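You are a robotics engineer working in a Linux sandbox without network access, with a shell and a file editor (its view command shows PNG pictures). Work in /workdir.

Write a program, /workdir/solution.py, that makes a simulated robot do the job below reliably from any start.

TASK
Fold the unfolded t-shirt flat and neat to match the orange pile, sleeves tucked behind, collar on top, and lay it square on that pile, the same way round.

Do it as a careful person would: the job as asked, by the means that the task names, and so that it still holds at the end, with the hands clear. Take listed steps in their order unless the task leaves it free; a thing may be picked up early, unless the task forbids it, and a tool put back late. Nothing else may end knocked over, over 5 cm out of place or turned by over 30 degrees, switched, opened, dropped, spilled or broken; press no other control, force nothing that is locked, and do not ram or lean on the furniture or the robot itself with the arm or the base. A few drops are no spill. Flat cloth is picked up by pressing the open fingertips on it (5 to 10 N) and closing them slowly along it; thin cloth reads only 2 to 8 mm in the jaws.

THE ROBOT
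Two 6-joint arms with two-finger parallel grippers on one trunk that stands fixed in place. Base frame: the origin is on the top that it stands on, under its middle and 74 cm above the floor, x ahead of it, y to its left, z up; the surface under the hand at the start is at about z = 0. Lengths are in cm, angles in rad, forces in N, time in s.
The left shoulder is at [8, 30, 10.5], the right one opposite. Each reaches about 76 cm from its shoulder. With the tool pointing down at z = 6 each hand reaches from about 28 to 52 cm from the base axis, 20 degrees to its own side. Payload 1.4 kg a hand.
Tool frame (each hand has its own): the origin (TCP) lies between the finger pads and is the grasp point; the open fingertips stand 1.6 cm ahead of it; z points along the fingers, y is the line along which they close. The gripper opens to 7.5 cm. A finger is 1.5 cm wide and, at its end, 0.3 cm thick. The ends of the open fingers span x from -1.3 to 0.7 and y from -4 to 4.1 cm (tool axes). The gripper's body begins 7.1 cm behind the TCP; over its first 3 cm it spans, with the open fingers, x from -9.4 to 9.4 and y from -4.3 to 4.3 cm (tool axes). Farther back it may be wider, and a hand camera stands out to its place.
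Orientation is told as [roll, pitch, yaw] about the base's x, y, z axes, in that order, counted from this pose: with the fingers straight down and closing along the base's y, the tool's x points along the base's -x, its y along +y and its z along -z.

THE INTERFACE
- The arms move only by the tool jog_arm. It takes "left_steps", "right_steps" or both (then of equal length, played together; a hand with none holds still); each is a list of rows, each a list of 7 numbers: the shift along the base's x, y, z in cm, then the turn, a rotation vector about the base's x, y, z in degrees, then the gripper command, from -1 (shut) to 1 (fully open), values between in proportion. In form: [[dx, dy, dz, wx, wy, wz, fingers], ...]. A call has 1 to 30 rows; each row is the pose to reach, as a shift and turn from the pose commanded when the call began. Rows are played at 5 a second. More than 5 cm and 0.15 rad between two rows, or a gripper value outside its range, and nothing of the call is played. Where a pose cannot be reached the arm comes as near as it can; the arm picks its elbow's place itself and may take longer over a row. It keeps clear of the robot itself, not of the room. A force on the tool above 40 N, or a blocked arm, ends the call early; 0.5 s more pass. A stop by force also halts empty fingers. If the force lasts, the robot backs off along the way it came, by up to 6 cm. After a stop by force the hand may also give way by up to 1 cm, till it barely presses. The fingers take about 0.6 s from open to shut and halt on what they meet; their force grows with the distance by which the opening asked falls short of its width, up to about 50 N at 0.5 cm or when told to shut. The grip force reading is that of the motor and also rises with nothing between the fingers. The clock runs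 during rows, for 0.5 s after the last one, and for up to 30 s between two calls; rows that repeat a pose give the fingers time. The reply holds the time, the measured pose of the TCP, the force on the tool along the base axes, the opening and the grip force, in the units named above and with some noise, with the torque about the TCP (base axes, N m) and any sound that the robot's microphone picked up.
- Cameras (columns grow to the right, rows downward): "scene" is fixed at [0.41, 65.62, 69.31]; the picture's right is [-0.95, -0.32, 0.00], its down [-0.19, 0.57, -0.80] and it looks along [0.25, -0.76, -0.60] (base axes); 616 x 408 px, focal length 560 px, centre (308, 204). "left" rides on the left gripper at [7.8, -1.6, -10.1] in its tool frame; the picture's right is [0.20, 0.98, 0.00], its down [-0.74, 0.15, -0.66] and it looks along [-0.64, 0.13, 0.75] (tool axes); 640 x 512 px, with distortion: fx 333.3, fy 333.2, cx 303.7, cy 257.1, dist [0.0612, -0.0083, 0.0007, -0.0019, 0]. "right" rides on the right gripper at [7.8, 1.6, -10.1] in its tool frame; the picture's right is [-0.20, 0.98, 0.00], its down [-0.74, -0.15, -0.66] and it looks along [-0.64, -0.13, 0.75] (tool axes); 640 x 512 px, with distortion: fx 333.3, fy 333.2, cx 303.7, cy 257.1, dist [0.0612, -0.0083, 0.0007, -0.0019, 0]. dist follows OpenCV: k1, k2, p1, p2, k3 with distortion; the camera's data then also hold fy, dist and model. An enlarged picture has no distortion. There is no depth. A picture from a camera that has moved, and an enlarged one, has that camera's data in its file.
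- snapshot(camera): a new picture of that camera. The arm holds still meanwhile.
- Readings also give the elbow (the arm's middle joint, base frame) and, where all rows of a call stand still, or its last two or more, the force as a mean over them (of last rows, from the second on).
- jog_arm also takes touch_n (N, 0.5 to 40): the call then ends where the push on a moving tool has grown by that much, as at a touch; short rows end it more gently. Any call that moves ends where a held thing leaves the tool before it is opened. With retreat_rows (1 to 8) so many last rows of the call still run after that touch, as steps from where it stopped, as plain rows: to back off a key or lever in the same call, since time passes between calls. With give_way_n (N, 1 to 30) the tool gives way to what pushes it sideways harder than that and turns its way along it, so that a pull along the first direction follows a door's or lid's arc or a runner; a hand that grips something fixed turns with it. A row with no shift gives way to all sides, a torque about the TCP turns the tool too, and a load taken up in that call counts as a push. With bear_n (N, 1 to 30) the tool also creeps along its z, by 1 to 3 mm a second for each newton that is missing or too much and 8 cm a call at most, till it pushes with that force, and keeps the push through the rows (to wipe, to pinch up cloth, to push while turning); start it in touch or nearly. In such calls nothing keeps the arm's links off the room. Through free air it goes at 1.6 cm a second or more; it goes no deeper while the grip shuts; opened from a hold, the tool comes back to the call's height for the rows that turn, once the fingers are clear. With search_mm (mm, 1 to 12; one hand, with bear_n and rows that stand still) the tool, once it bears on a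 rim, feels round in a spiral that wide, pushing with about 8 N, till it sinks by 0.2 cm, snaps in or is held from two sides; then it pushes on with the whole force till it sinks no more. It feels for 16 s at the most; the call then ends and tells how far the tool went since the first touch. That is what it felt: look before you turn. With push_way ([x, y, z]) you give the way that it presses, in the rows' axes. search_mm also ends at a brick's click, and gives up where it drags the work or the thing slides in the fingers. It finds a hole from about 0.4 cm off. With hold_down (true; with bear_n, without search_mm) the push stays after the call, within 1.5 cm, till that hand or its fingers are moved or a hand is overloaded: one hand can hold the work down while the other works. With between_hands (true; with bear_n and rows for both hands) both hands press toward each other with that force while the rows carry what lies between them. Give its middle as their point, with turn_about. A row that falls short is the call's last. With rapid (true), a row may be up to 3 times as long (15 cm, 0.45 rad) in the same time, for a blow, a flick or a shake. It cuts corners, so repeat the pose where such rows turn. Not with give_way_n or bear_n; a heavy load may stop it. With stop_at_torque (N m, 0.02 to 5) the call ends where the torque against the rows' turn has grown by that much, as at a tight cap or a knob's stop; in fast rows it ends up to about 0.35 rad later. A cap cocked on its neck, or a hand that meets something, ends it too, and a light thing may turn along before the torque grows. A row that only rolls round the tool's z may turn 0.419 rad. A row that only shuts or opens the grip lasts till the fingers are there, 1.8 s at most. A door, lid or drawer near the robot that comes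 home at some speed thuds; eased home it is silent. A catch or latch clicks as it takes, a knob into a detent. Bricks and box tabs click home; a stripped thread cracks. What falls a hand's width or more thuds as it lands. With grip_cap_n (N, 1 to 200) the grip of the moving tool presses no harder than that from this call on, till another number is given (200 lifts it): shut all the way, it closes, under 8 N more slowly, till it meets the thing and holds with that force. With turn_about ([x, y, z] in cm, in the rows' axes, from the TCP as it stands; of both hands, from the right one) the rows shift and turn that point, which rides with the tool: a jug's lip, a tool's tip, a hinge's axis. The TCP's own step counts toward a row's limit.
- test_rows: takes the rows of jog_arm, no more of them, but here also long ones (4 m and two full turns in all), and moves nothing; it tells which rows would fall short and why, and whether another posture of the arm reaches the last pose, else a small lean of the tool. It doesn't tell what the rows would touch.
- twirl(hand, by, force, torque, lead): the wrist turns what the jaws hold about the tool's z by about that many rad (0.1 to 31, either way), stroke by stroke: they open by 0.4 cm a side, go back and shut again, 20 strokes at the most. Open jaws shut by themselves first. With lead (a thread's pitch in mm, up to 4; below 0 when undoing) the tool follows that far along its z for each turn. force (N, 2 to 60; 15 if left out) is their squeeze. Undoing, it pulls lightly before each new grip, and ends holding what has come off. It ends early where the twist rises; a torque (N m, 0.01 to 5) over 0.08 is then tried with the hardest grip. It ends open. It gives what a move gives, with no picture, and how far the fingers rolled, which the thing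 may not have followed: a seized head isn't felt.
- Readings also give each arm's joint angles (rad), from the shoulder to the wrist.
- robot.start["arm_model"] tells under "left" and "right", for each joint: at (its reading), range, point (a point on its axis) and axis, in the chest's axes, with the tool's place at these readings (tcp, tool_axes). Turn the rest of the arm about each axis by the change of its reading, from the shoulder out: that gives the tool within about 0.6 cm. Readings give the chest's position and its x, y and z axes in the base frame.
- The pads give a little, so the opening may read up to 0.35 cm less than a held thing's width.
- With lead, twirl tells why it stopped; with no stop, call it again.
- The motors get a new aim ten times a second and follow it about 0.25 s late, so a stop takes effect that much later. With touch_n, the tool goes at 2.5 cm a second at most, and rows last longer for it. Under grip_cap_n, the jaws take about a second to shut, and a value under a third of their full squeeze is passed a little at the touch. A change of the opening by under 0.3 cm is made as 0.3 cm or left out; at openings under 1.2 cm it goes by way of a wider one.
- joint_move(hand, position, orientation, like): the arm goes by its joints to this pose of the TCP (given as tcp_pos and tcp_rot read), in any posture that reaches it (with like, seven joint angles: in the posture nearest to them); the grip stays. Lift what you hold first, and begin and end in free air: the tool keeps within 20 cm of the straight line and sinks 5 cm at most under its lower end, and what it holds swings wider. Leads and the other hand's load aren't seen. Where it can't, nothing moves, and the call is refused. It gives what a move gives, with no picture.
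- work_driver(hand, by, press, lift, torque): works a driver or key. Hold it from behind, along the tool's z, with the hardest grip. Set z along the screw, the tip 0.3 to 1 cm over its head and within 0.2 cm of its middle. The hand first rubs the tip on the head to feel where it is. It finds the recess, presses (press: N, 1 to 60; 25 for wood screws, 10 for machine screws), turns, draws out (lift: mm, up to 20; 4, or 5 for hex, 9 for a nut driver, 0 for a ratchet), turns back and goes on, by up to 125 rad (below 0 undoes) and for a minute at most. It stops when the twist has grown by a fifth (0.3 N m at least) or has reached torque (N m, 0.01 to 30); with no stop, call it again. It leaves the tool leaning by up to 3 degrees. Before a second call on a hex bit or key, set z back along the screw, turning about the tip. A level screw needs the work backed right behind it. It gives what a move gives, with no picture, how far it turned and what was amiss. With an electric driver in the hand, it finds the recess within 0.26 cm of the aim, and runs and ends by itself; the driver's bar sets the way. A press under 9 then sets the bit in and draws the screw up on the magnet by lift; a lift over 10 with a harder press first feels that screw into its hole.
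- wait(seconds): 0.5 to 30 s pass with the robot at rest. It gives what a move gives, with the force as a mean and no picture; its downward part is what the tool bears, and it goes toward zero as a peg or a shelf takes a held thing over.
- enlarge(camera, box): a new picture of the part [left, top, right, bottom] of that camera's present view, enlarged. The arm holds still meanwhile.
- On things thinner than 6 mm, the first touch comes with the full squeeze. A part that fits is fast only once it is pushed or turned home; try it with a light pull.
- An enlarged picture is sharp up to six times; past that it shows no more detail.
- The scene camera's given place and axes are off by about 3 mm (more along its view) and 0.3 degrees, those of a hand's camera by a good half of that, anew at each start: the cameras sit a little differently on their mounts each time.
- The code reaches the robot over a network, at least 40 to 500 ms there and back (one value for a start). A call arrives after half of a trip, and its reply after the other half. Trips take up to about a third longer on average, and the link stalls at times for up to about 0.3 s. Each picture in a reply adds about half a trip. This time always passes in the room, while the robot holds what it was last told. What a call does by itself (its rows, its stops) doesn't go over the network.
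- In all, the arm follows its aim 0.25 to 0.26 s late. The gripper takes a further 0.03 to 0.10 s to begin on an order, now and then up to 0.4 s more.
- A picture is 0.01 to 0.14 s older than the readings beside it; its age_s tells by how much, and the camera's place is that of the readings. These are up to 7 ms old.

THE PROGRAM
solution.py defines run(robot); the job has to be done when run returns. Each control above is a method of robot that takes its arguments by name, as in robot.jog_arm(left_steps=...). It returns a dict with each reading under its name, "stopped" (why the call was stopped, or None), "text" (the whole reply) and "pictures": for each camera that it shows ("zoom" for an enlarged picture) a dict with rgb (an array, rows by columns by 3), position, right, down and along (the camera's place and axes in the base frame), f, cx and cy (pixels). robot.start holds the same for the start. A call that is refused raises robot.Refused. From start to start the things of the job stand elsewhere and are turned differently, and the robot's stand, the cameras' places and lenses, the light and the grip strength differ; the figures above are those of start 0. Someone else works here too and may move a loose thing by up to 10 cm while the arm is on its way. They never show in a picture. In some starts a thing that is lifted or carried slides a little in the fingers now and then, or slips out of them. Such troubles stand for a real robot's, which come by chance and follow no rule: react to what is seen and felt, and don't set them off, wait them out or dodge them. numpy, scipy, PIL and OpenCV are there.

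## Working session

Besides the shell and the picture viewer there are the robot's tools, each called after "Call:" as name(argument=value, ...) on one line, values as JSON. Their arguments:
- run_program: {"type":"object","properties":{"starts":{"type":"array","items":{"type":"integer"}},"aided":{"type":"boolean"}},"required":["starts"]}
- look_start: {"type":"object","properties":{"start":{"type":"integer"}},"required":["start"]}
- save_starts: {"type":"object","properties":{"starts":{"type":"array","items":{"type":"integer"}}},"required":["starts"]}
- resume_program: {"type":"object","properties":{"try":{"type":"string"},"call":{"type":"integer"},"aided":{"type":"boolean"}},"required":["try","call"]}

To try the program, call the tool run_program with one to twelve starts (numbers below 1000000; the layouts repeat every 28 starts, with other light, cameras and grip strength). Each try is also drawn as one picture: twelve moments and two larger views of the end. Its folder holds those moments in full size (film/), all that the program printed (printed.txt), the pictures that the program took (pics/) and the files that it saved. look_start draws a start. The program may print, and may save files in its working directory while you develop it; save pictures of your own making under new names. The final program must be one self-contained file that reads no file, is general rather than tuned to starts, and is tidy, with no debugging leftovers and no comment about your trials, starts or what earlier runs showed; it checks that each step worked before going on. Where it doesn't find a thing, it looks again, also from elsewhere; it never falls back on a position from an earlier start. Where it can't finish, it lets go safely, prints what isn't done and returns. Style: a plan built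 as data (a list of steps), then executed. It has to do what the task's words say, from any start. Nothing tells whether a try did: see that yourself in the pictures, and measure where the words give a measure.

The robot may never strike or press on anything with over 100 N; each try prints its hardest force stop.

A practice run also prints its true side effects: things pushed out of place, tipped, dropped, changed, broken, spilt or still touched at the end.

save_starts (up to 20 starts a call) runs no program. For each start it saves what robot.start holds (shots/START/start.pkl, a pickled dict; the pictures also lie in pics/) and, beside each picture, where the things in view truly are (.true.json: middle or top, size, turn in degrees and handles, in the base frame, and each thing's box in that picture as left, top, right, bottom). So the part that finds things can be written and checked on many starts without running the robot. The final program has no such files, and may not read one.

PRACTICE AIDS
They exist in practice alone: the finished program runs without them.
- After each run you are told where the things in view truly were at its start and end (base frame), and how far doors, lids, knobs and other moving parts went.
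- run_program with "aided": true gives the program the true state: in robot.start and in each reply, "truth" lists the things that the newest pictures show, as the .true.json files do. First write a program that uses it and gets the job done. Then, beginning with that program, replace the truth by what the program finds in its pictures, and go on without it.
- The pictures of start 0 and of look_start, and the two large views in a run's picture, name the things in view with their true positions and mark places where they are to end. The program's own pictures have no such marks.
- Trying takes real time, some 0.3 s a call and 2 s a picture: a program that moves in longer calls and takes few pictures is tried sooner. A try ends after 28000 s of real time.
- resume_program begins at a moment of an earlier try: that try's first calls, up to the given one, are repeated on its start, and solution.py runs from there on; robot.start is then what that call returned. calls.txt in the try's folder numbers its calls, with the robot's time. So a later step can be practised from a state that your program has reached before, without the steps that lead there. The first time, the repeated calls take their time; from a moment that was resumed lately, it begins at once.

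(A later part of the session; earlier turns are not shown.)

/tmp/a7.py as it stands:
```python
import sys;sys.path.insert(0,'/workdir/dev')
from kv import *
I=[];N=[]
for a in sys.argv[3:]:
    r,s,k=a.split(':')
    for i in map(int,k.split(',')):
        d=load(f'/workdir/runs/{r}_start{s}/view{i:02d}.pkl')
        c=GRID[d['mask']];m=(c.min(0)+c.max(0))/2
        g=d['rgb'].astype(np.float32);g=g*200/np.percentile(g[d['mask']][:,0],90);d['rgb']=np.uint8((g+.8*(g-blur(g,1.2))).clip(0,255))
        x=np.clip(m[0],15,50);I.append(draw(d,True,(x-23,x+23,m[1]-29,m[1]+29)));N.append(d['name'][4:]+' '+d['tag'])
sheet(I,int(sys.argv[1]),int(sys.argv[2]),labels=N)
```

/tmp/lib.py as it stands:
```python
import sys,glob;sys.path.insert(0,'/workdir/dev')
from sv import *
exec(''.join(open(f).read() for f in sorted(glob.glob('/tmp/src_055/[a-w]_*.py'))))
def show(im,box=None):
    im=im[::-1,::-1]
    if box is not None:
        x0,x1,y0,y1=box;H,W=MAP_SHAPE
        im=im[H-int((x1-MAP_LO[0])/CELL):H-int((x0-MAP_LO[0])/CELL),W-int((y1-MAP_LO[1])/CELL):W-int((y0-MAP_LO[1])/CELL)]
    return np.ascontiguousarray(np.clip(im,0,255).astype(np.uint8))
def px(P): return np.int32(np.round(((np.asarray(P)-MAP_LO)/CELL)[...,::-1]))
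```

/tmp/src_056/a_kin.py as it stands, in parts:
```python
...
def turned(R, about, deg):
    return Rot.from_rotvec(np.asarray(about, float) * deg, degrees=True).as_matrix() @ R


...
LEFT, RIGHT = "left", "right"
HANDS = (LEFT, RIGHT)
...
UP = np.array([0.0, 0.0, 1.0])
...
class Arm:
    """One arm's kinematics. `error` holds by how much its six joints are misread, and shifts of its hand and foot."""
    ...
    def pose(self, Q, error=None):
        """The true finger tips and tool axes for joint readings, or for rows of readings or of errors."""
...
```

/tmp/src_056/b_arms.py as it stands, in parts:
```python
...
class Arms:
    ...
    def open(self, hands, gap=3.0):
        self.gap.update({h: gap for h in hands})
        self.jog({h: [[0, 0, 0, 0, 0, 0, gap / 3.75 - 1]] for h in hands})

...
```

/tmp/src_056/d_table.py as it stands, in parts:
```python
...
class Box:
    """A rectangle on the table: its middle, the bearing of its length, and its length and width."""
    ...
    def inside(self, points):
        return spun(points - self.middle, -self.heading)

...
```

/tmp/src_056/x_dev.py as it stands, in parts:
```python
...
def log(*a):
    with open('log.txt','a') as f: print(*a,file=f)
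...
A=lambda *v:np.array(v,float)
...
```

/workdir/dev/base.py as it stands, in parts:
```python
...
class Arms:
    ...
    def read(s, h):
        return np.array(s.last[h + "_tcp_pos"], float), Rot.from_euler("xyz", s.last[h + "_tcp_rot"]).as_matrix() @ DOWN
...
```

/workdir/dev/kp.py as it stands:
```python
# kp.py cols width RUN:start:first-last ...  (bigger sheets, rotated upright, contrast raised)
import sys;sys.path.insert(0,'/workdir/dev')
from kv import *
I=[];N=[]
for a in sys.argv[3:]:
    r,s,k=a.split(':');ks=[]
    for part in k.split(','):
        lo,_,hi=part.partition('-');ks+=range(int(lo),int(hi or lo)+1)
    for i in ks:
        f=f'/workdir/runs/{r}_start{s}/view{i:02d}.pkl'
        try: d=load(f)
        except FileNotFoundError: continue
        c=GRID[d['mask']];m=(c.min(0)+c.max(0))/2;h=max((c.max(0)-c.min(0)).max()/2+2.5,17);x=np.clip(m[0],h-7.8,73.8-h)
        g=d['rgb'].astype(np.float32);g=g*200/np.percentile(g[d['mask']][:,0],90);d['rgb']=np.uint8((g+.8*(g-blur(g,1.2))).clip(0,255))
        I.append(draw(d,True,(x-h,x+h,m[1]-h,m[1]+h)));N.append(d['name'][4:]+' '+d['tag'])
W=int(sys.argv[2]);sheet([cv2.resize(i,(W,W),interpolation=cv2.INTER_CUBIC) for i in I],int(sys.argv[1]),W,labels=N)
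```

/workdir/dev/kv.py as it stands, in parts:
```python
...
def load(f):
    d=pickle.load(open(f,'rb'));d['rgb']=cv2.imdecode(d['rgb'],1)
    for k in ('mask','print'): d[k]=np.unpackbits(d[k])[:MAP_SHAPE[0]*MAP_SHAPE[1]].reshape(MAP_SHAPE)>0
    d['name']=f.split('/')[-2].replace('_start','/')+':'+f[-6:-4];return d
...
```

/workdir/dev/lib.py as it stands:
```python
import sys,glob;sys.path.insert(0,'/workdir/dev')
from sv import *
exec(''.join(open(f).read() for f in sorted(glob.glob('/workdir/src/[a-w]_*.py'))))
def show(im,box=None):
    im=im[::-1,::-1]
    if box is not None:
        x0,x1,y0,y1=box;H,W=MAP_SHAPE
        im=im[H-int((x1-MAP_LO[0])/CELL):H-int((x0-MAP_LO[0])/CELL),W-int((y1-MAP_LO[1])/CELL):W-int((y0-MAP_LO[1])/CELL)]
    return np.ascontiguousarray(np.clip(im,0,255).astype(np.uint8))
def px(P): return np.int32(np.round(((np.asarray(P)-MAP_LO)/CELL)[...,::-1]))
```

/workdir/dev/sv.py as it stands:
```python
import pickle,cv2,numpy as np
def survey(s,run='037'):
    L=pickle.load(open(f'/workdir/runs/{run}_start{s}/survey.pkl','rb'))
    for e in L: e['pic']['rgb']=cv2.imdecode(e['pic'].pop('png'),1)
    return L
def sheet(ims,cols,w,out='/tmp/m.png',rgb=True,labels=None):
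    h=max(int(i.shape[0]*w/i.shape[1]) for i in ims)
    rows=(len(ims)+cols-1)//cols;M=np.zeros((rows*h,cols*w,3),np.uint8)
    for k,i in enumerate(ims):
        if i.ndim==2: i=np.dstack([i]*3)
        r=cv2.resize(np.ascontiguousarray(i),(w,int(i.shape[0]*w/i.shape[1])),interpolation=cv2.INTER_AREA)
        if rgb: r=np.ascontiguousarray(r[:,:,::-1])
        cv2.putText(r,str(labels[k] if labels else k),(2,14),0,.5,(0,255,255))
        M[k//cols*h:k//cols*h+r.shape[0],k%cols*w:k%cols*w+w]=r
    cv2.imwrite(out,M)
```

View /tmp/m.png

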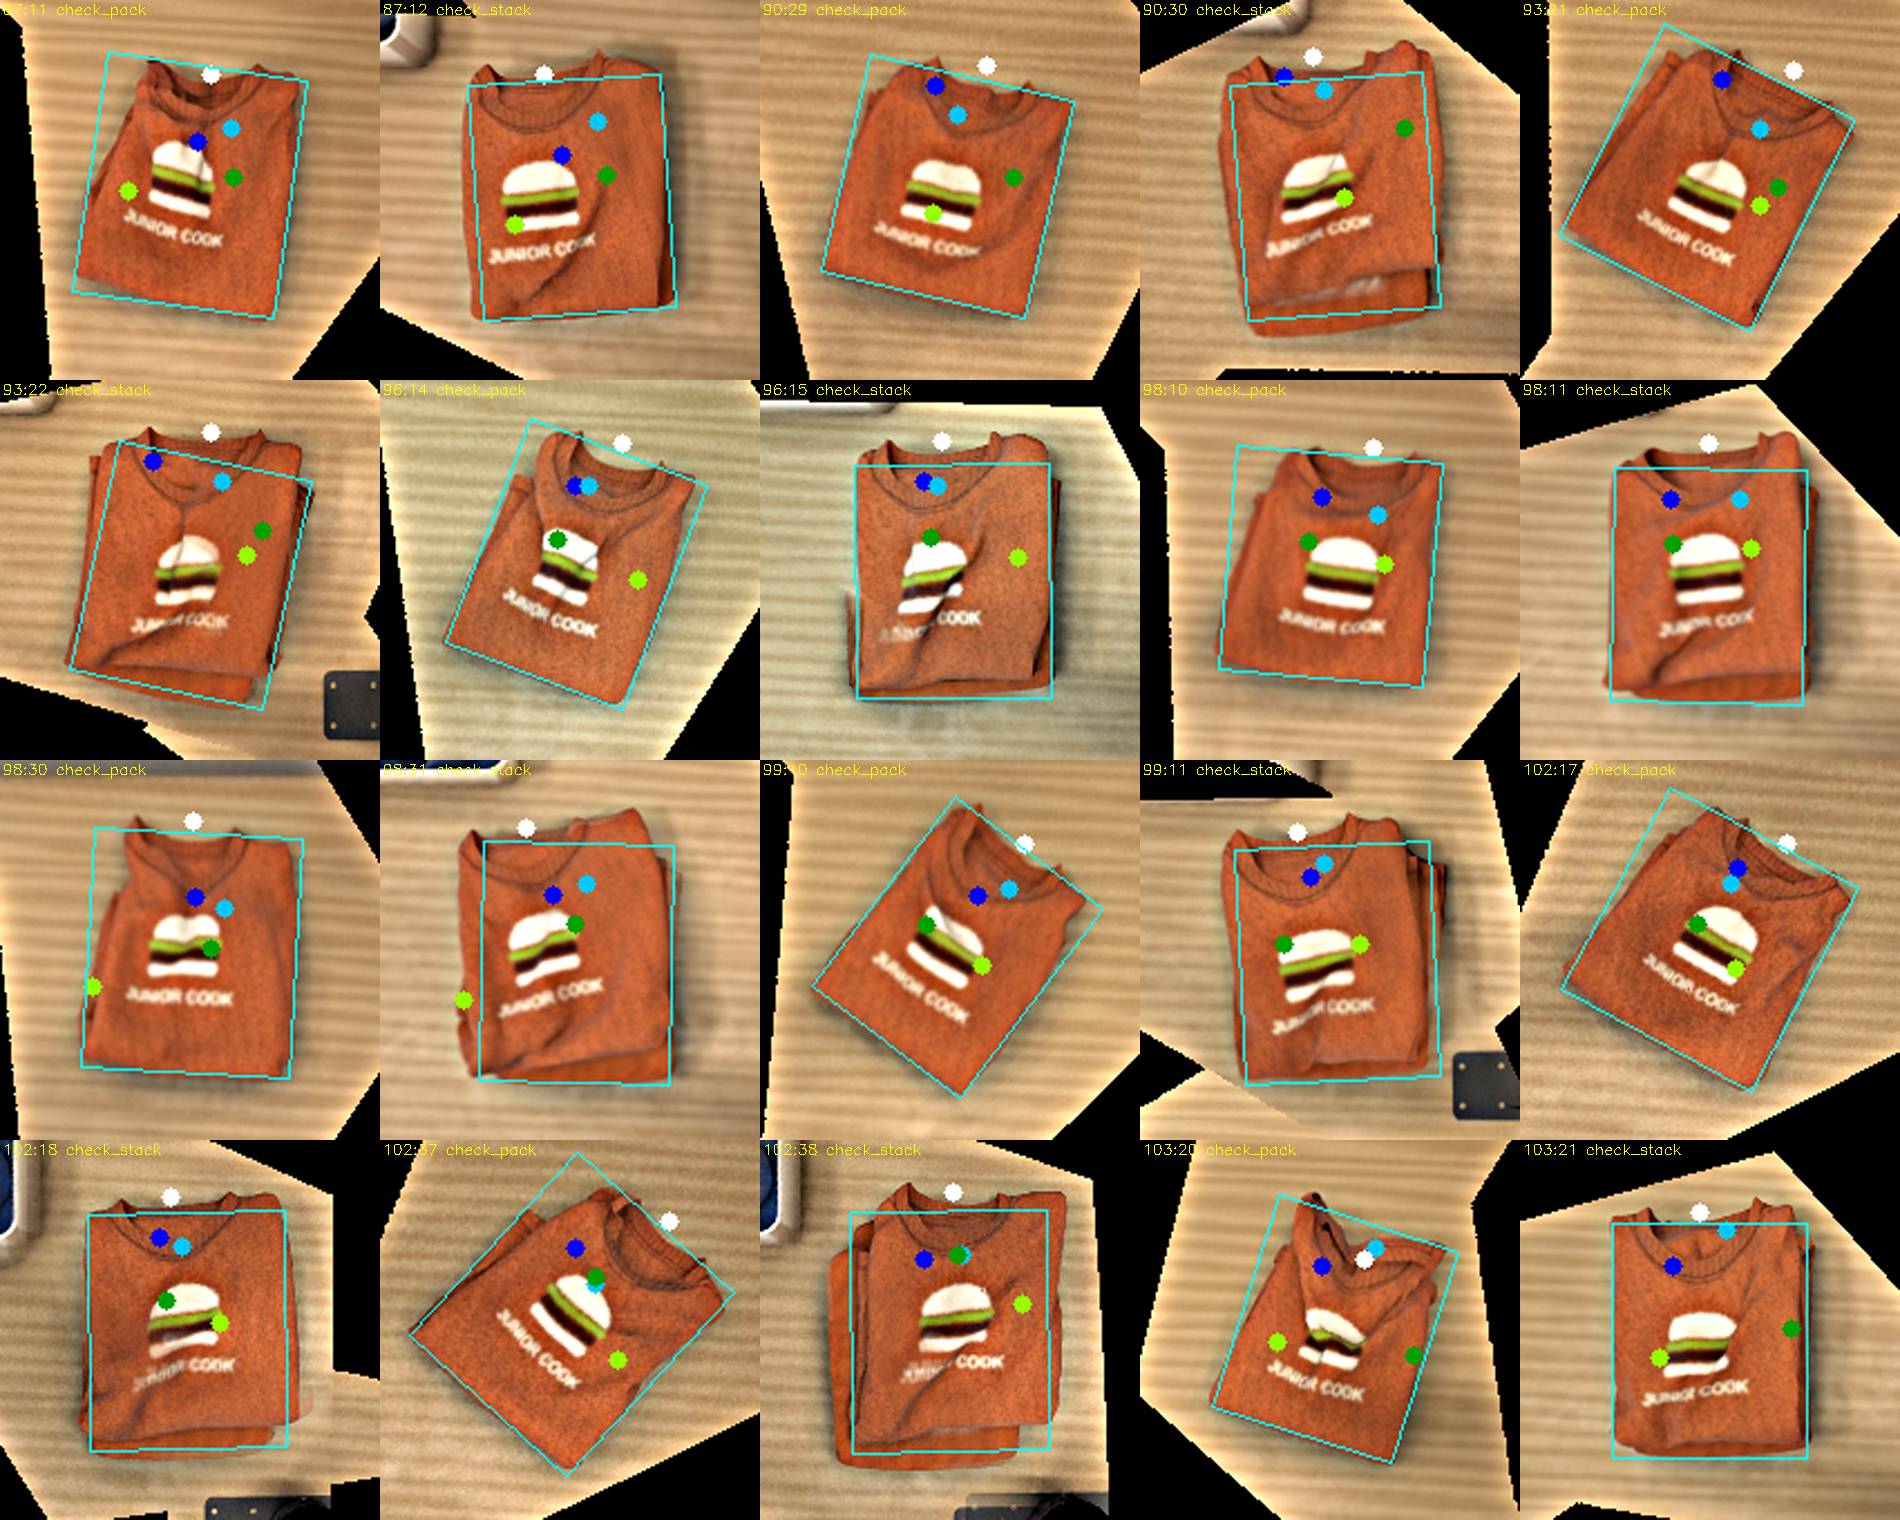

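```bash
cd /workdir && python /tmp/a7.py 6 320 056:108:18,19,21,22,24,25,27,28,30,31 056:92:19,20,22,23,25,26,28,29 056:93:25,26,28,29,31,32 056:100:3,4,24,25 056:102:3,4,6,7 056:95:8,9,11,12
```

```text
(no output)
```

View /tmp/m.png

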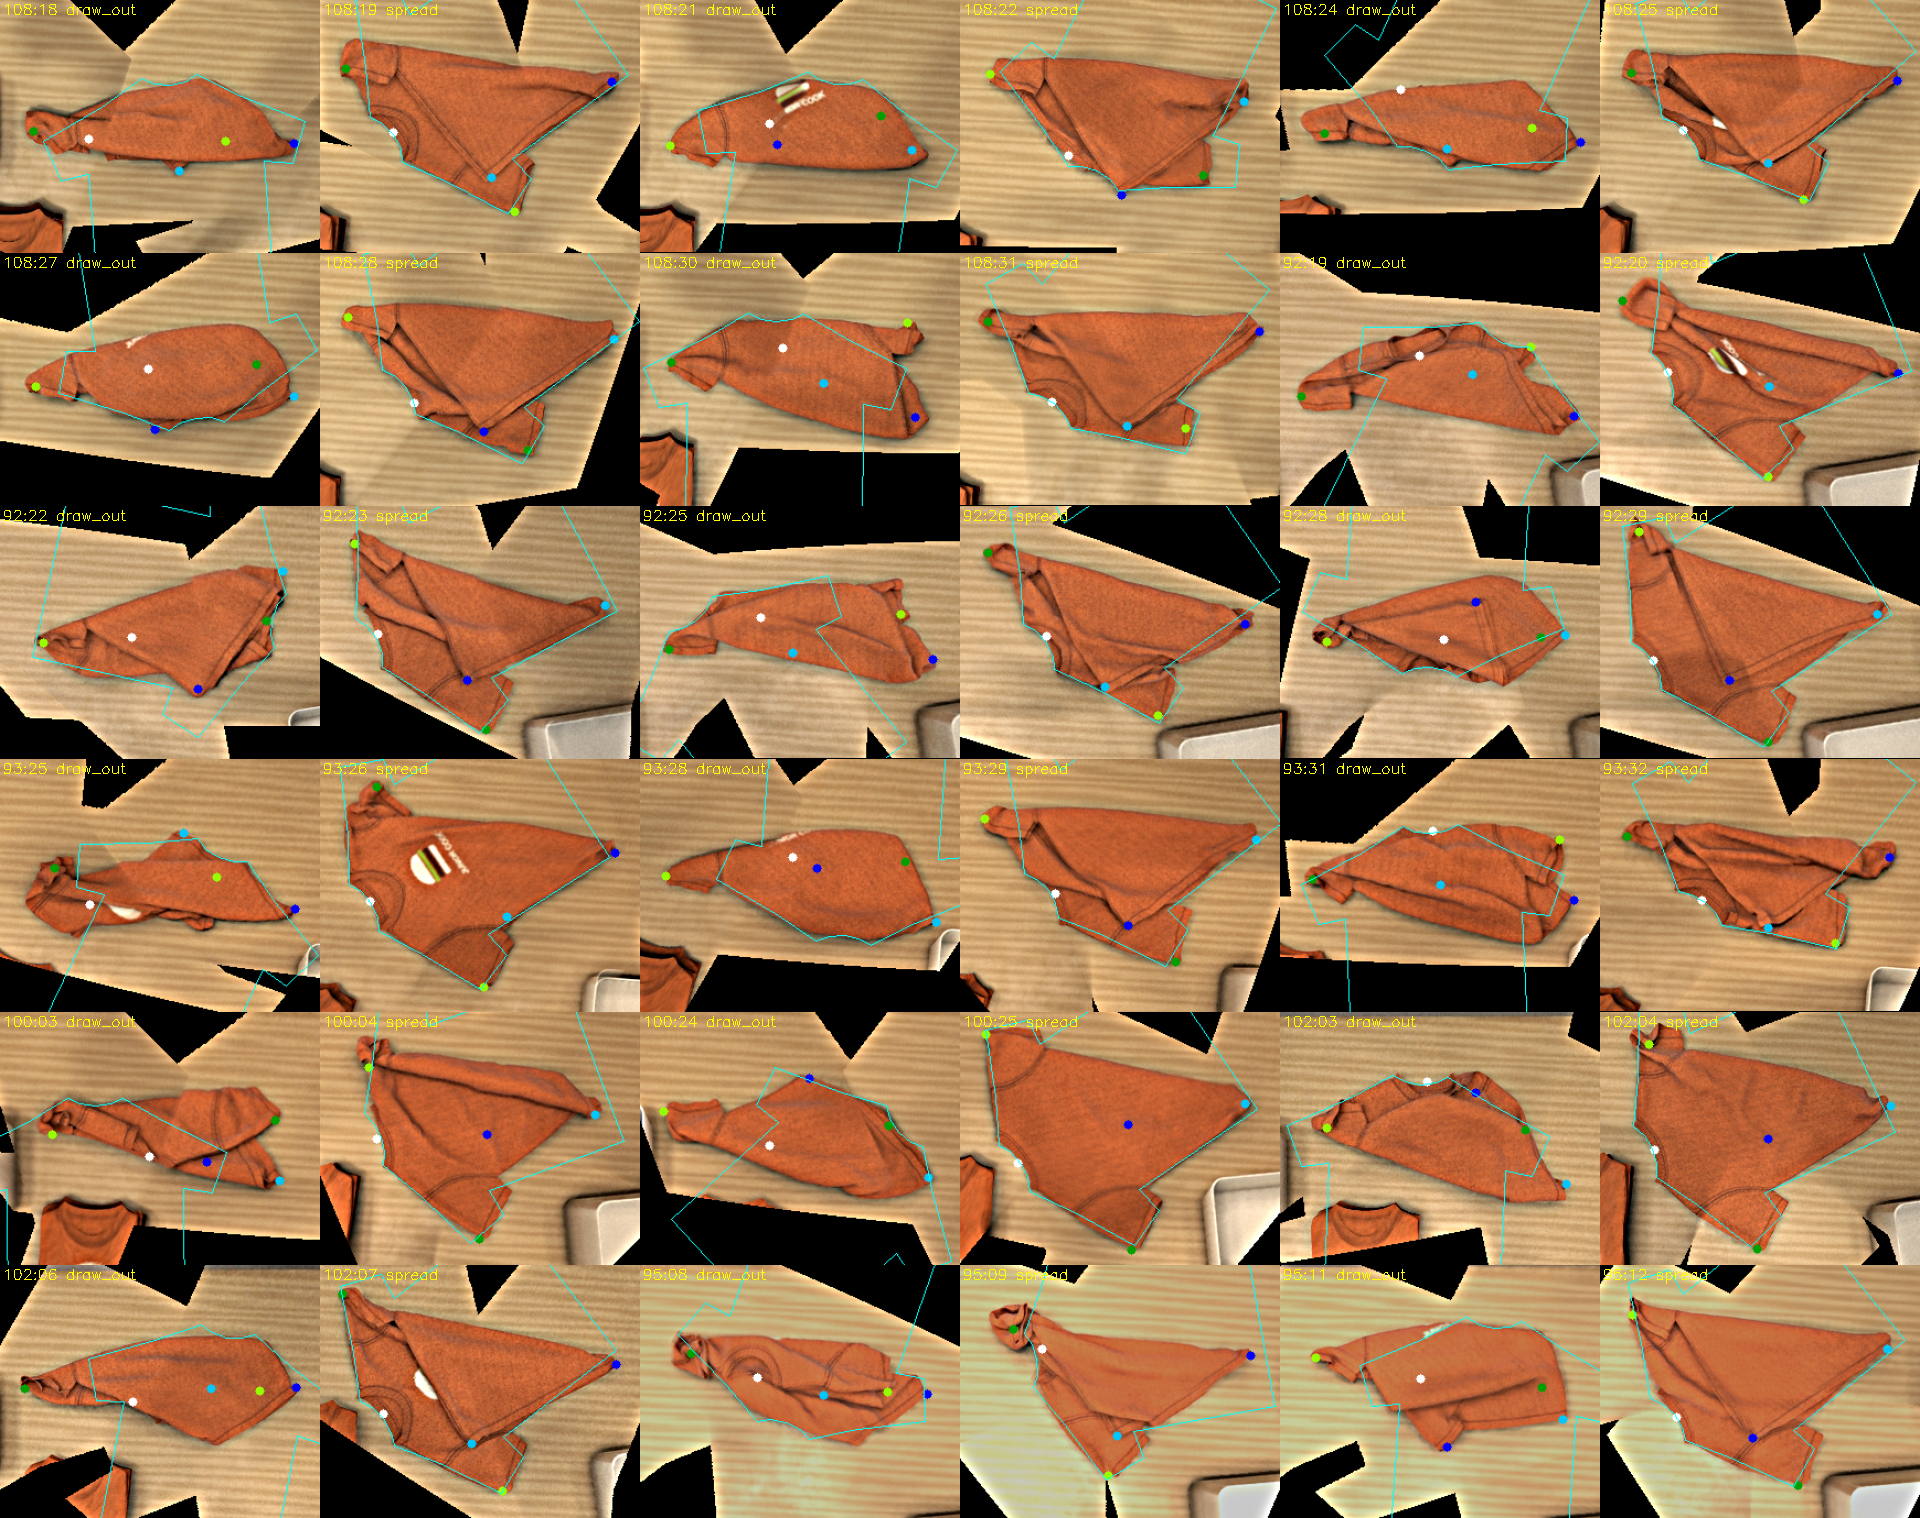

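```bash
cd /workdir && python /tmp/a7.py 6 320 056:103:3,4,7,8,10,11 056:108:4,8,13,16 056:87:16,19,24 056:90:4,8,11 056:92:17 056:93:5,12 056:95:25 056:96:22,27,30 056:98:15,18 056:100:12,15,18,22 056:102:22 055:56:8,25 055:66:22 055:79:14 055:61:4 055:60:12
```

```text
(no output)
```

View /tmp/m.png

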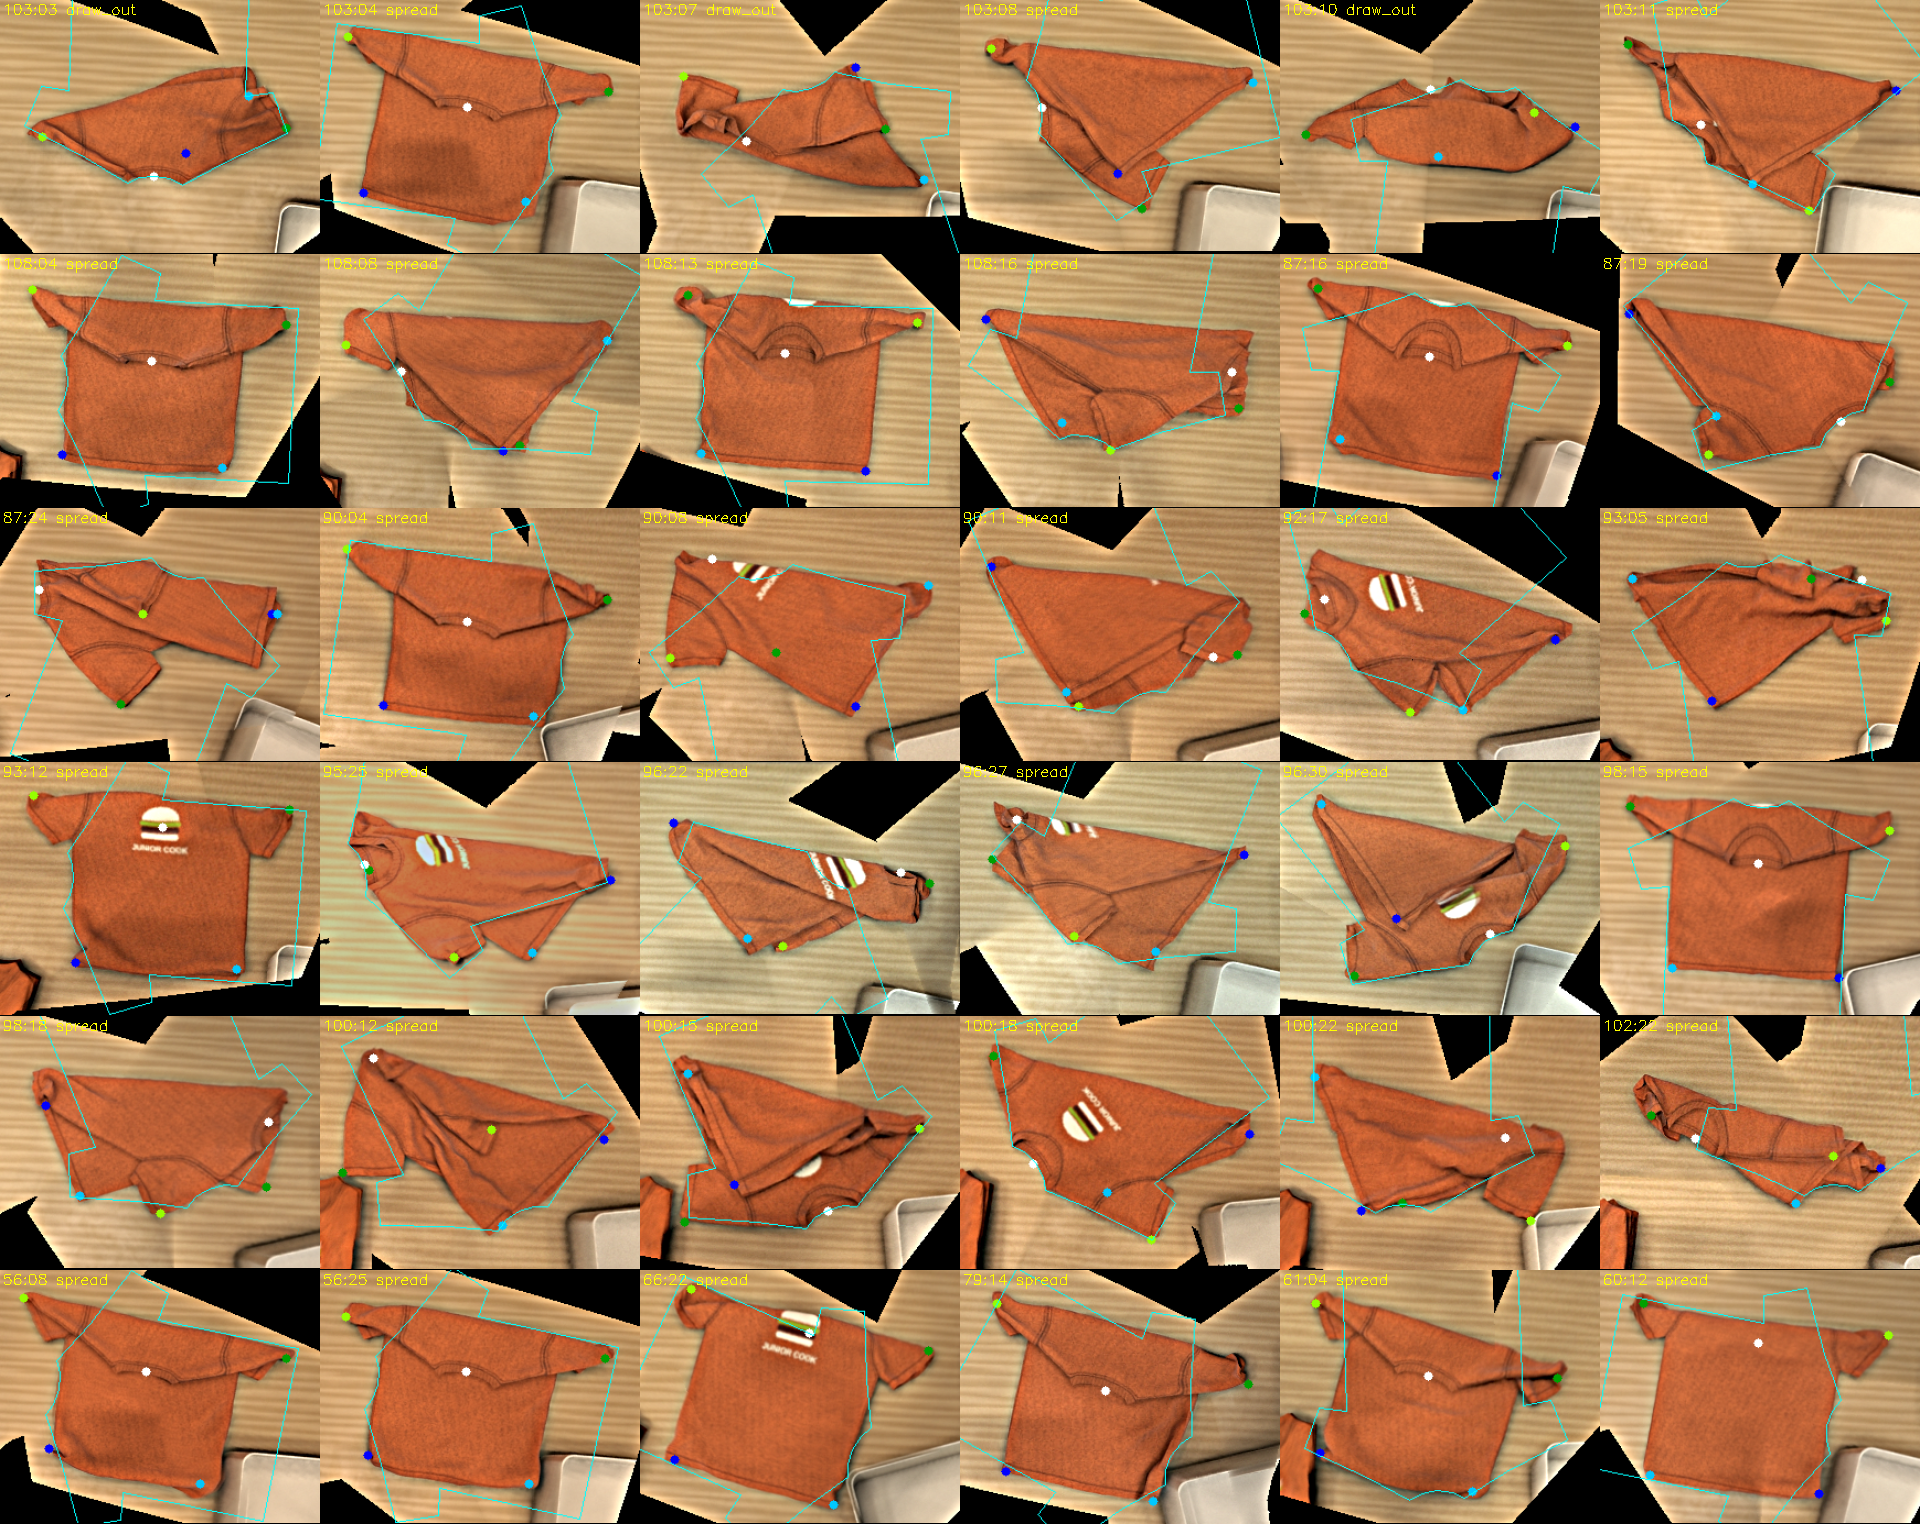

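```bash
cd /workdir && python dev/kp.py 6 320 056:87:10,33 056:90:28 056:92:13,34 056:93:20 056:95:21 056:96:13 056:98:9,29 056:99:9 056:102:16,36 056:103:19 056:87:34 056:92:14,35 056:95:22 056:90:18,19,20 056:102:30,31,32 056:100:29 056:87:5,6 056:95:16,17 056:98:25
```

```text
(no output)
```

View /tmp/m.png

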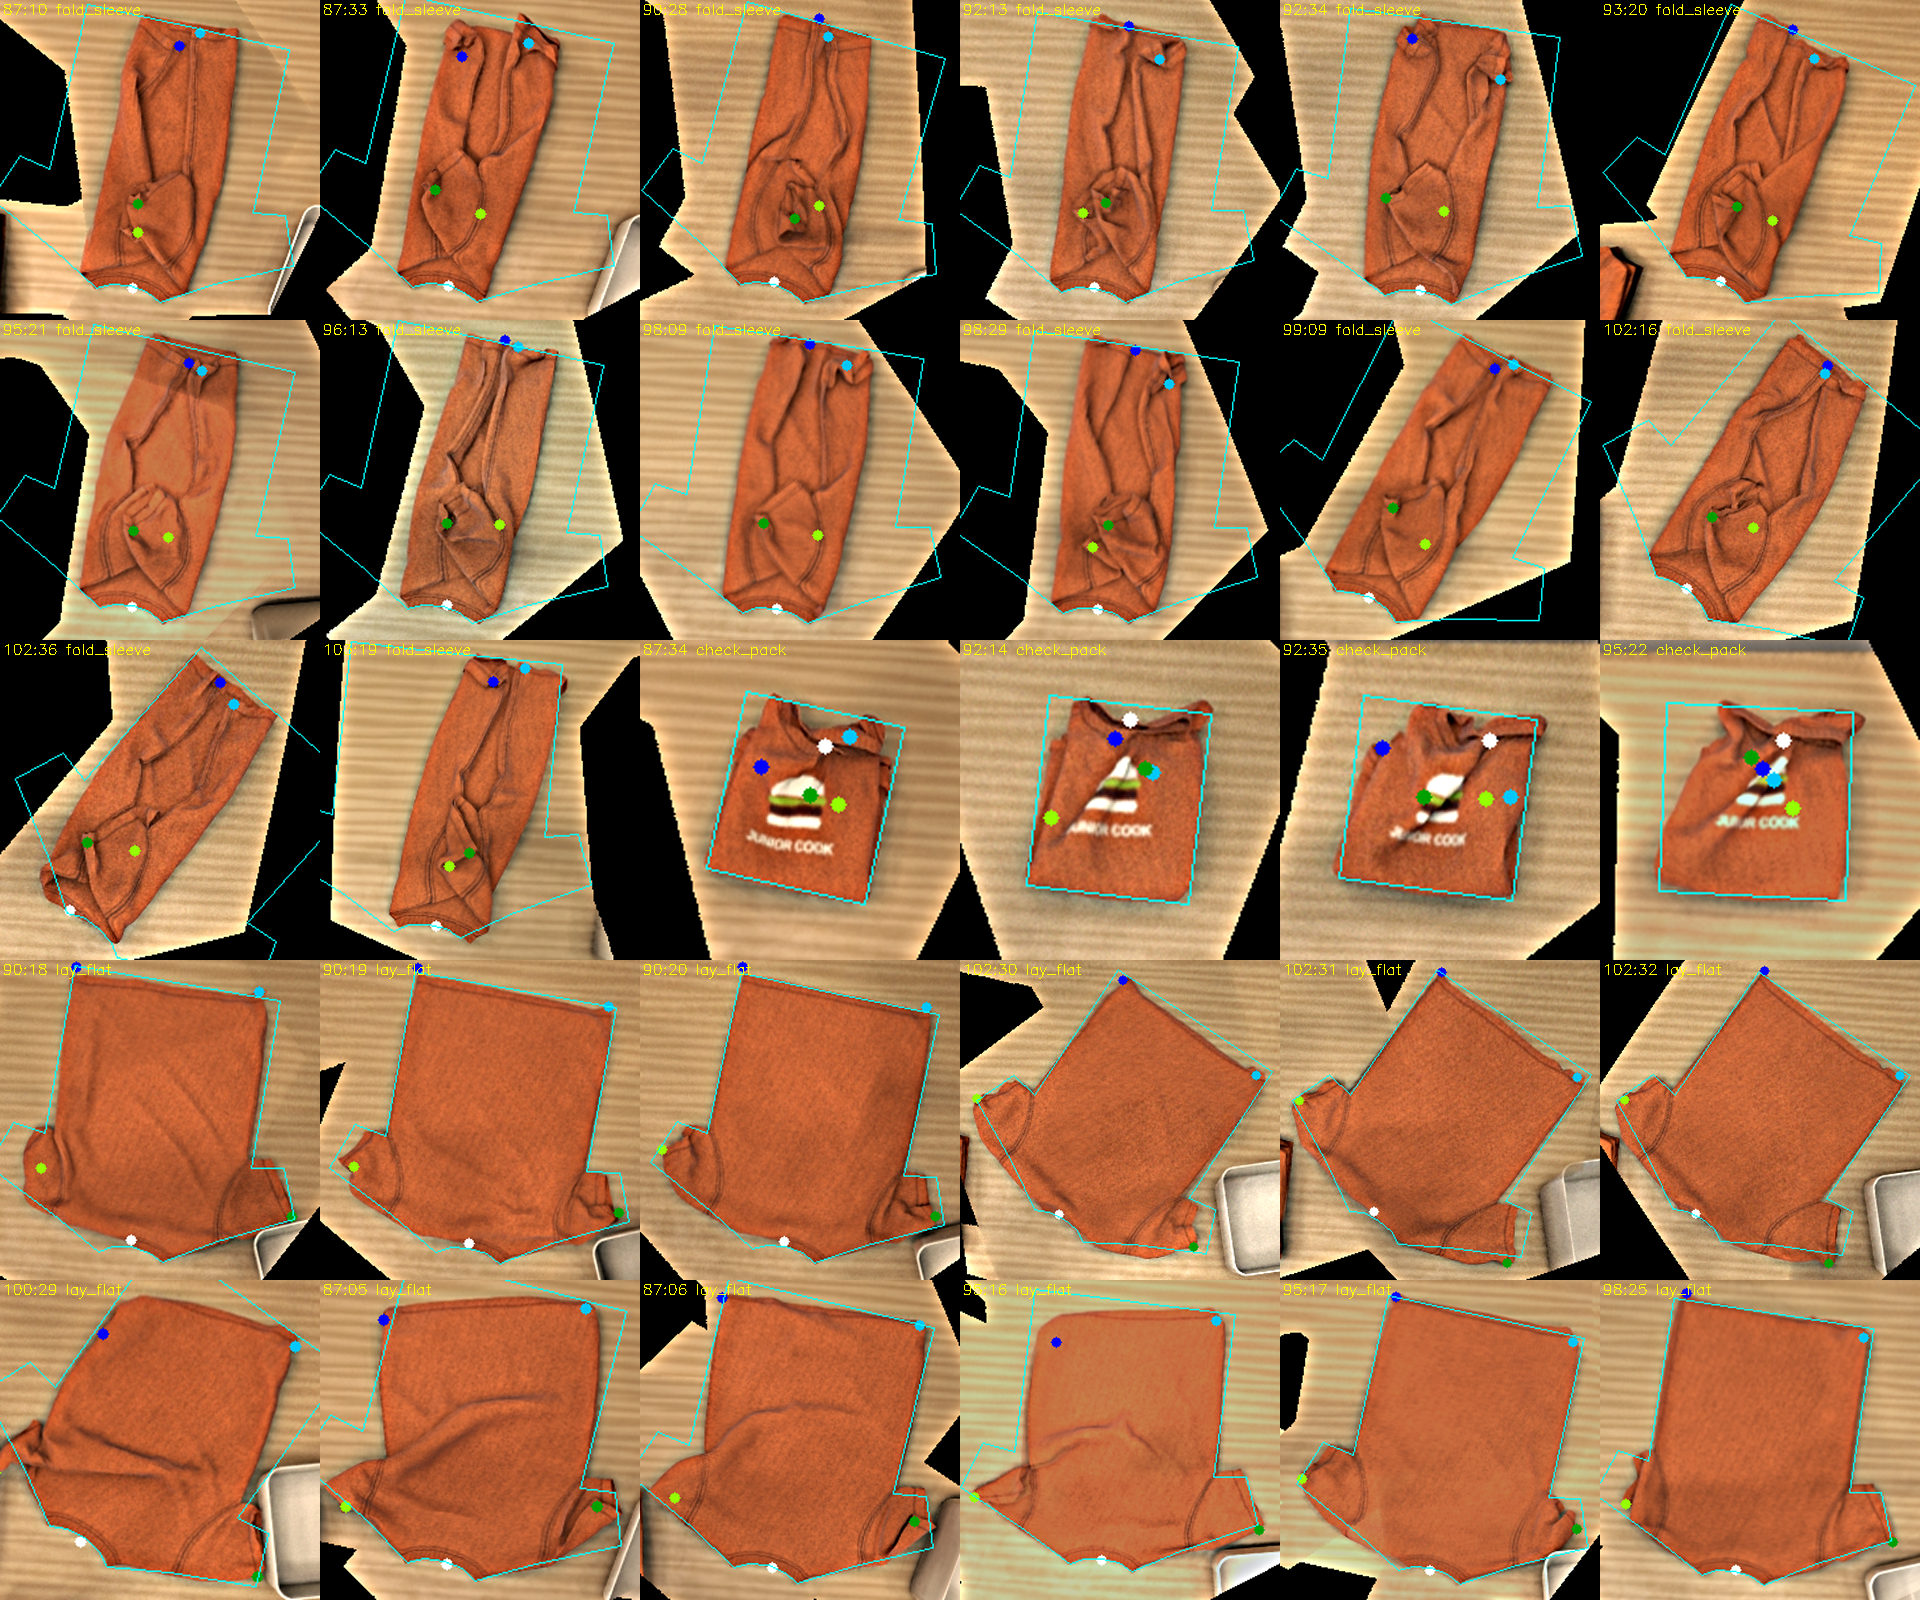

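```bash
cd /workdir && cat > /tmp/b1.py <<'EOF'
import sys,re,pickle;sys.path.insert(0,'/workdir/dev')
from lib import *
np.set_printoptions(precision=2,suppress=True,linewidth=200)
R=sys.argv[1]
for s in sys.argv[2:]:
    r=f'/workdir/runs/{R}_start{s}';st=pickle.load(open(r+'/state.pkl','rb'));A={h:Arm(h) for h in HANDS}
    for h in HANDS:A[h].error=st['err'][h]
    L=open(r+'/log.txt').read().split('STEP ')
    for k,b in enumerate(L):
        if not b.startswith('fold_in_half'): continue
        fit=[l for l in L[k-2].split('\n') if l.startswith('   fit')][-1];m=re.match(r'   fit \[(.*?)\] (\S+)',fit);F=Box([float(x) for x in m.group(1).split()],float(m.group(2)),(0,0))
        print(s,fit[:30],[l for l in L[k+2].split('\n')+L[k+1].split('\n') if 'stack' in l][0 if R!='055' else -1][:80])
        P={}
        for l in b.split('\n'):
            m=re.match(r't=(\S+) real \S+ (.) tip \[(.*?)\] err \[(.*?)\] q \[(.*?)\] F (.*?) gap (\S+)',l)
            if not m: continue
            h=LEFT if m.group(2)=='l' else RIGHT;q=np.array([float(x) for x in m.group(5).split()]);t,Rm=A[h].pose(q);t=np.array([float(x) for x in m.group(3).split()])
            Rf=turned(Rm,UP,-F.heading)
            P.setdefault(m.group(1),{})[h]=f"{np.r_[F.inside(t[:2]),t[2]].round(1)} z{Rf[:,2].round(1)} x{Rf[:,0].round(1)} g{m.group(7)}"
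        for t,d in P.items():
            if len(d)==2: print('  ',t,d[LEFT],'|',d[RIGHT])
EOF
python /tmp/b1.py 056 92 95 98 90
```

```text
92    fit [22.4 32.6] -10 [0.99 0    stack [53.2 27.1] -7 [20.3 17.3] fill 0.91 print 24 [-0.2  0.4] rel [ 35.2 -4
   594.3 [3.3 5.8 1.2] z[ 0.  -0.4 -0.9] x[ 0.  -0.9  0.4] g4.18 | [ 3.4 -7.1  1.2] z[ 0.3  0.4 -0.9] x[-0.5 -0.7 -0.5] g4.14
   598.2 [3.5 4.7 0.8] z[ 0.  -0.5 -0.9] x[ 0.  -0.9  0.5] g0.34 | [ 3.4 -6.3  0.9] z[ 0.3  0.4 -0.9] x[-0.5 -0.7 -0.5] g0.38
   603.3 [18.5  6.9 16.4] z[ 0.3 -0.4 -0.9] x[ 0.  -0.9  0.4] g0.34 | [19.4 -7.4 16. ] z[ 0.1  0.7 -0.7] x[-0.5 -0.5 -0.7] g0.38
   608.7 [36.8  6.1  2.5] z[ 0.4 -0.4 -0.8] x[ 0.  -0.9  0.5] g0.34 | [37.  -7.6  2.7] z[ 0.4  0.8 -0.6] x[-0.6 -0.3 -0.8] g0.34
   609.8 [37.   6.3  2.4] z[ 0.4 -0.4 -0.8] x[ 0.  -0.9  0.4] g3.04 | [37.2 -8.   2.4] z[ 0.4  0.7 -0.6] x[-0.6 -0.3 -0.8] g2.96
   612.8 [40.7  6.3 11.7] z[ 0.5 -0.4 -0.8] x[ 0.1 -0.9  0.5] g3.04 | [41.2 -7.7 11.8] z[ 0.6  0.7 -0.4] x[-0.3 -0.3 -0.9] g2.96
92    fit [24.3 32. ] -8 [0.99 0.    stack [54.1 28.1] -8 [19.5 18.7] fill 0.89 print 22 [-1.  -0.2] rel [ 35.8 -4
   1321.3 [3.8 7.8 1.3] z[-0.  -0.5 -0.9] x[-0.1 -0.9  0.5] g4.26 | [ 3.  -5.1  1.4] z[ 0.4  0.5 -0.8] x[-0.5 -0.6 -0.6] g3.99
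   1325.2 [3.9 6.6 0.7] z[-0.  -0.5 -0.9] x[-0.  -0.9  0.5] g0.34 | [ 3.7 -4.2  1.1] z[ 0.4  0.5 -0.7] x[-0.4 -0.6 -0.7] g0.38
   1330.2 [19.3  7.4 16. ] z[ 0.3 -0.5 -0.8] x[-0.  -0.9  0.5] g0.34 | [18.1 -6.9 16.1] z[ 0.3  0.7 -0.6] x[-0.4 -0.5 -0.8] g0.34
   1335.5 [36.2  4.9  2.6] z[ 0.4 -0.5 -0.8] x[-0.  -0.9  0.5] g0.34 | [35.4 -9.   2.7] z[ 0.4  0.7 -0.6] x[-0.6 -0.3 -0.8] g0.34
   1336.6 [36.5  5.2  2.6] z[ 0.4 -0.5 -0.8] x[-0.  -0.9  0.5] g3.04 | [35.3 -9.6  1.8] z[ 0.4  0.7 -0.6] x[-0.6 -0.3 -0.8] g2.96
   1339.6 [40.2  4.6 11.5] z[ 0.6 -0.4 -0.7] x[-0.  -0.9  0.5] g3.04 | [39.4 -9.2 11.9] z[ 0.6  0.7 -0.4] x[-0.2 -0.3 -0.9] g2.96
95    fit [25.1 28.6] -13 [0.99 1    stack [55.5 22.3] -2 [20.  19.8] fill 0.85 print 22 [ 0.3 -0.9] rel [ 35.2 -5
   883.0 [3.1 6.6 1.1] z[ 0.1 -0.2 -1. ] x[ 0.5 -0.8  0.3] g4.19 | [ 3.4 -6.7  1.1] z[ 0.2  0.3 -0.9] x[-0.5 -0.8 -0.4] g3.97
   891.1 [3.9 6.4 0.8] z[ 0.2 -0.3 -1. ] x[ 0.5 -0.8  0.3] g0.31 | [ 3.8 -6.4  0.6] z[ 0.2  0.4 -0.9] x[-0.5 -0.8 -0.4] g0.4
   895.7 [17.9  7.  16.4] z[ 0.3 -0.2 -0.9] x[ 0.5 -0.8  0.3] g0.31 | [19.  -6.6 16.4] z[ 0.2  0.7 -0.7] x[-0.5 -0.6 -0.7] g0.37
   900.9 [36.6  6.5  2.7] z[ 0.3 -0.1 -0.9] x[ 0.5 -0.8  0.3] g0.31 | [36.6 -7.3  2.6] z[ 0.5  0.6 -0.6] x[-0.3 -0.6 -0.8] g0.37
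   901.9 [36.9  6.9  2.6] z[ 0.4 -0.1 -0.9] x[ 0.5 -0.8  0.3] g3.01 | [36.7 -7.6  2.2] z[ 0.5  0.6 -0.6] x[-0.3 -0.6 -0.8] g2.98
   904.8 [40.6  6.9 11.7] z[ 0.5 -0.  -0.9] x[ 0.5 -0.8  0.3] g3.01 | [40.8 -7.7 11.9] z[ 0.7  0.6 -0.5] x[-0.1 -0.5 -0.9] g2.98
98    fit [23.8 28.9] -9 [1. 1.]     stack [53.8 23.7] -5 [20.  18.4] fill 0.91 print 35 [-1.1 -1. ] rel [ 37.  -4
   449.6 [3.6 6.9 1.1] z[-0.  -0.5 -0.9] x[-0.1 -0.9  0.5] g4.18 | [ 2.7 -5.8  1.2] z[ 0.1  0.4 -0.9] x[-0.2 -0.9 -0.4] g4.28
   462.3 [3.8 5.9 0.8] z[-0.  -0.5 -0.9] x[-0.  -0.9  0.5] g0.41 | [ 3.1 -5.5  0.7] z[ 0.1  0.4 -0.9] x[-0.2 -0.9 -0.4] g0.48
   467.3 [19.1  7.2 16.3] z[ 0.3 -0.5 -0.8] x[-0.  -0.9  0.5] g0.37 | [18.2 -6.9 16.3] z[ 0.5  0.6 -0.7] x[-0.1 -0.8 -0.7] g0.41
   472.6 [36.8  4.3  2.3] z[ 0.3 -0.5 -0.8] x[-0.  -0.9  0.5] g0.37 | [36.1 -9.1  2.8] z[ 0.6  0.4 -0.6] x[-0.  -0.8 -0.6] g0.41
   474.5 [36.7  4.2  2.5] z[ 0.3 -0.5 -0.8] x[-0.  -0.9  0.5] g2.99 | [36.2 -9.4  2.3] z[ 0.6  0.4 -0.6] x[-0.  -0.8 -0.6] g3.03
   477.1 [40.9  4.7 11.6] z[ 0.5 -0.4 -0.7] x[-0.  -0.9  0.5] g2.99 | [39.7 -9.9 11.7] z[ 0.8  0.4 -0.4] x[ 0.1 -0.8 -0.6] g3.03
98    fit [25.1 28.4] -9 [0.99 0.    stack [55.  23.7] -3 [21.4 18.7] fill 0.91 print 33 [-0.3  0.7] rel [ 38.3 -4
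   1139.4 [2.7 5.1 1.3] z[ 0.2 -0.4 -0.9] x[ 0.4 -0.8  0.4] g4.18 | [ 3.7 -7.9  1.3] z[-0.2  0.4 -0.9] x[ 0.4 -0.8 -0.4] g4.25
   1156.1 [3.6 4.5 0.7] z[ 0.2 -0.4 -0.9] x[ 0.4 -0.8  0.5] g0.41 | [ 4.3 -7.   0.6] z[-0.2  0.4 -0.9] x[ 0.5 -0.8 -0.4] g0.44
   1160.9 [17.6  6.3 16.3] z[ 0.3 -0.3 -0.9] x[ 0.4 -0.8  0.4] g0.41 | [18.8 -7.4 16.3] z[ 0.2  0.6 -0.7] x[ 0.5 -0.7 -0.5] g0.41
   1166.0 [35.7  6.2  2.5] z[ 0.4 -0.3 -0.9] x[ 0.4 -0.8  0.5] g0.41 | [36.6 -7.4  2.8] z[ 0.4  0.7 -0.6] x[ 0.5 -0.7 -0.5] g0.41
   1167.1 [35.9  6.7  2.1] z[ 0.4 -0.3 -0.9] x[ 0.4 -0.8  0.4] g2.99 | [36.8 -8.   2.1] z[ 0.4  0.7 -0.6] x[ 0.5 -0.7 -0.5] g3.03
   1169.4 [39.8  6.8 12. ] z[ 0.5 -0.2 -0.8] x[ 0.4 -0.8  0.5] g2.99 | [40.6 -7.  11.8] z[ 0.6  0.7 -0.4] x[ 0.5 -0.7 -0.5] g3.03
90    fit [22.1 31.6] -16 [0.99 0    stack [51.2 25.1] -13 [19.9 18.7] fill 0.96 print 30 [-1.2  0.4] rel [ 29.7 -
   1265.7 [2.8 5.9 1.3] z[ 0.  -0.5 -0.9] x[ 0.1 -0.9  0.5] g4.2 | [ 3.5 -6.9  1.3] z[ 0.2  0.4 -0.9] x[-0.3 -0.8 -0.4] g4.05
   1273.4 [3.2 4.8 0.6] z[ 0.1 -0.5 -0.9] x[ 0.1 -0.9  0.5] g0.29 | [ 4.  -6.6  0.5] z[ 0.2  0.4 -0.9] x[-0.3 -0.8 -0.5] g0.4
   1278.5 [18.2  7.9 16.1] z[ 0.4 -0.4 -0.8] x[ 0.1 -0.9  0.5] g0.26 | [19.  -6.3 16.1] z[ 0.1  0.7 -0.7] x[-0.3 -0.6 -0.7] g0.37
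   1284.3 [36.5  7.3  2.4] z[ 0.4 -0.4 -0.8] x[ 0.1 -0.9  0.5] g0.26 | [37.3 -6.6  2.6] z[ 0.5  0.6 -0.6] x[-0.2 -0.7 -0.7] g0.37
   1285.5 [36.8  7.3  2.4] z[ 0.4 -0.4 -0.8] x[ 0.1 -0.9  0.5] g2.97 | [37.3 -6.8  2.5] z[ 0.5  0.6 -0.6] x[-0.2 -0.7 -0.7] g2.97
   1288.9 [40.5  7.6 11.7] z[ 0.5 -0.4 -0.8] x[ 0.1 -0.9  0.5] g2.97 | [41.6 -6.2 11.7] z[ 0.6  0.6 -0.4] x[ 0.  -0.6 -0.8] g2.97
```

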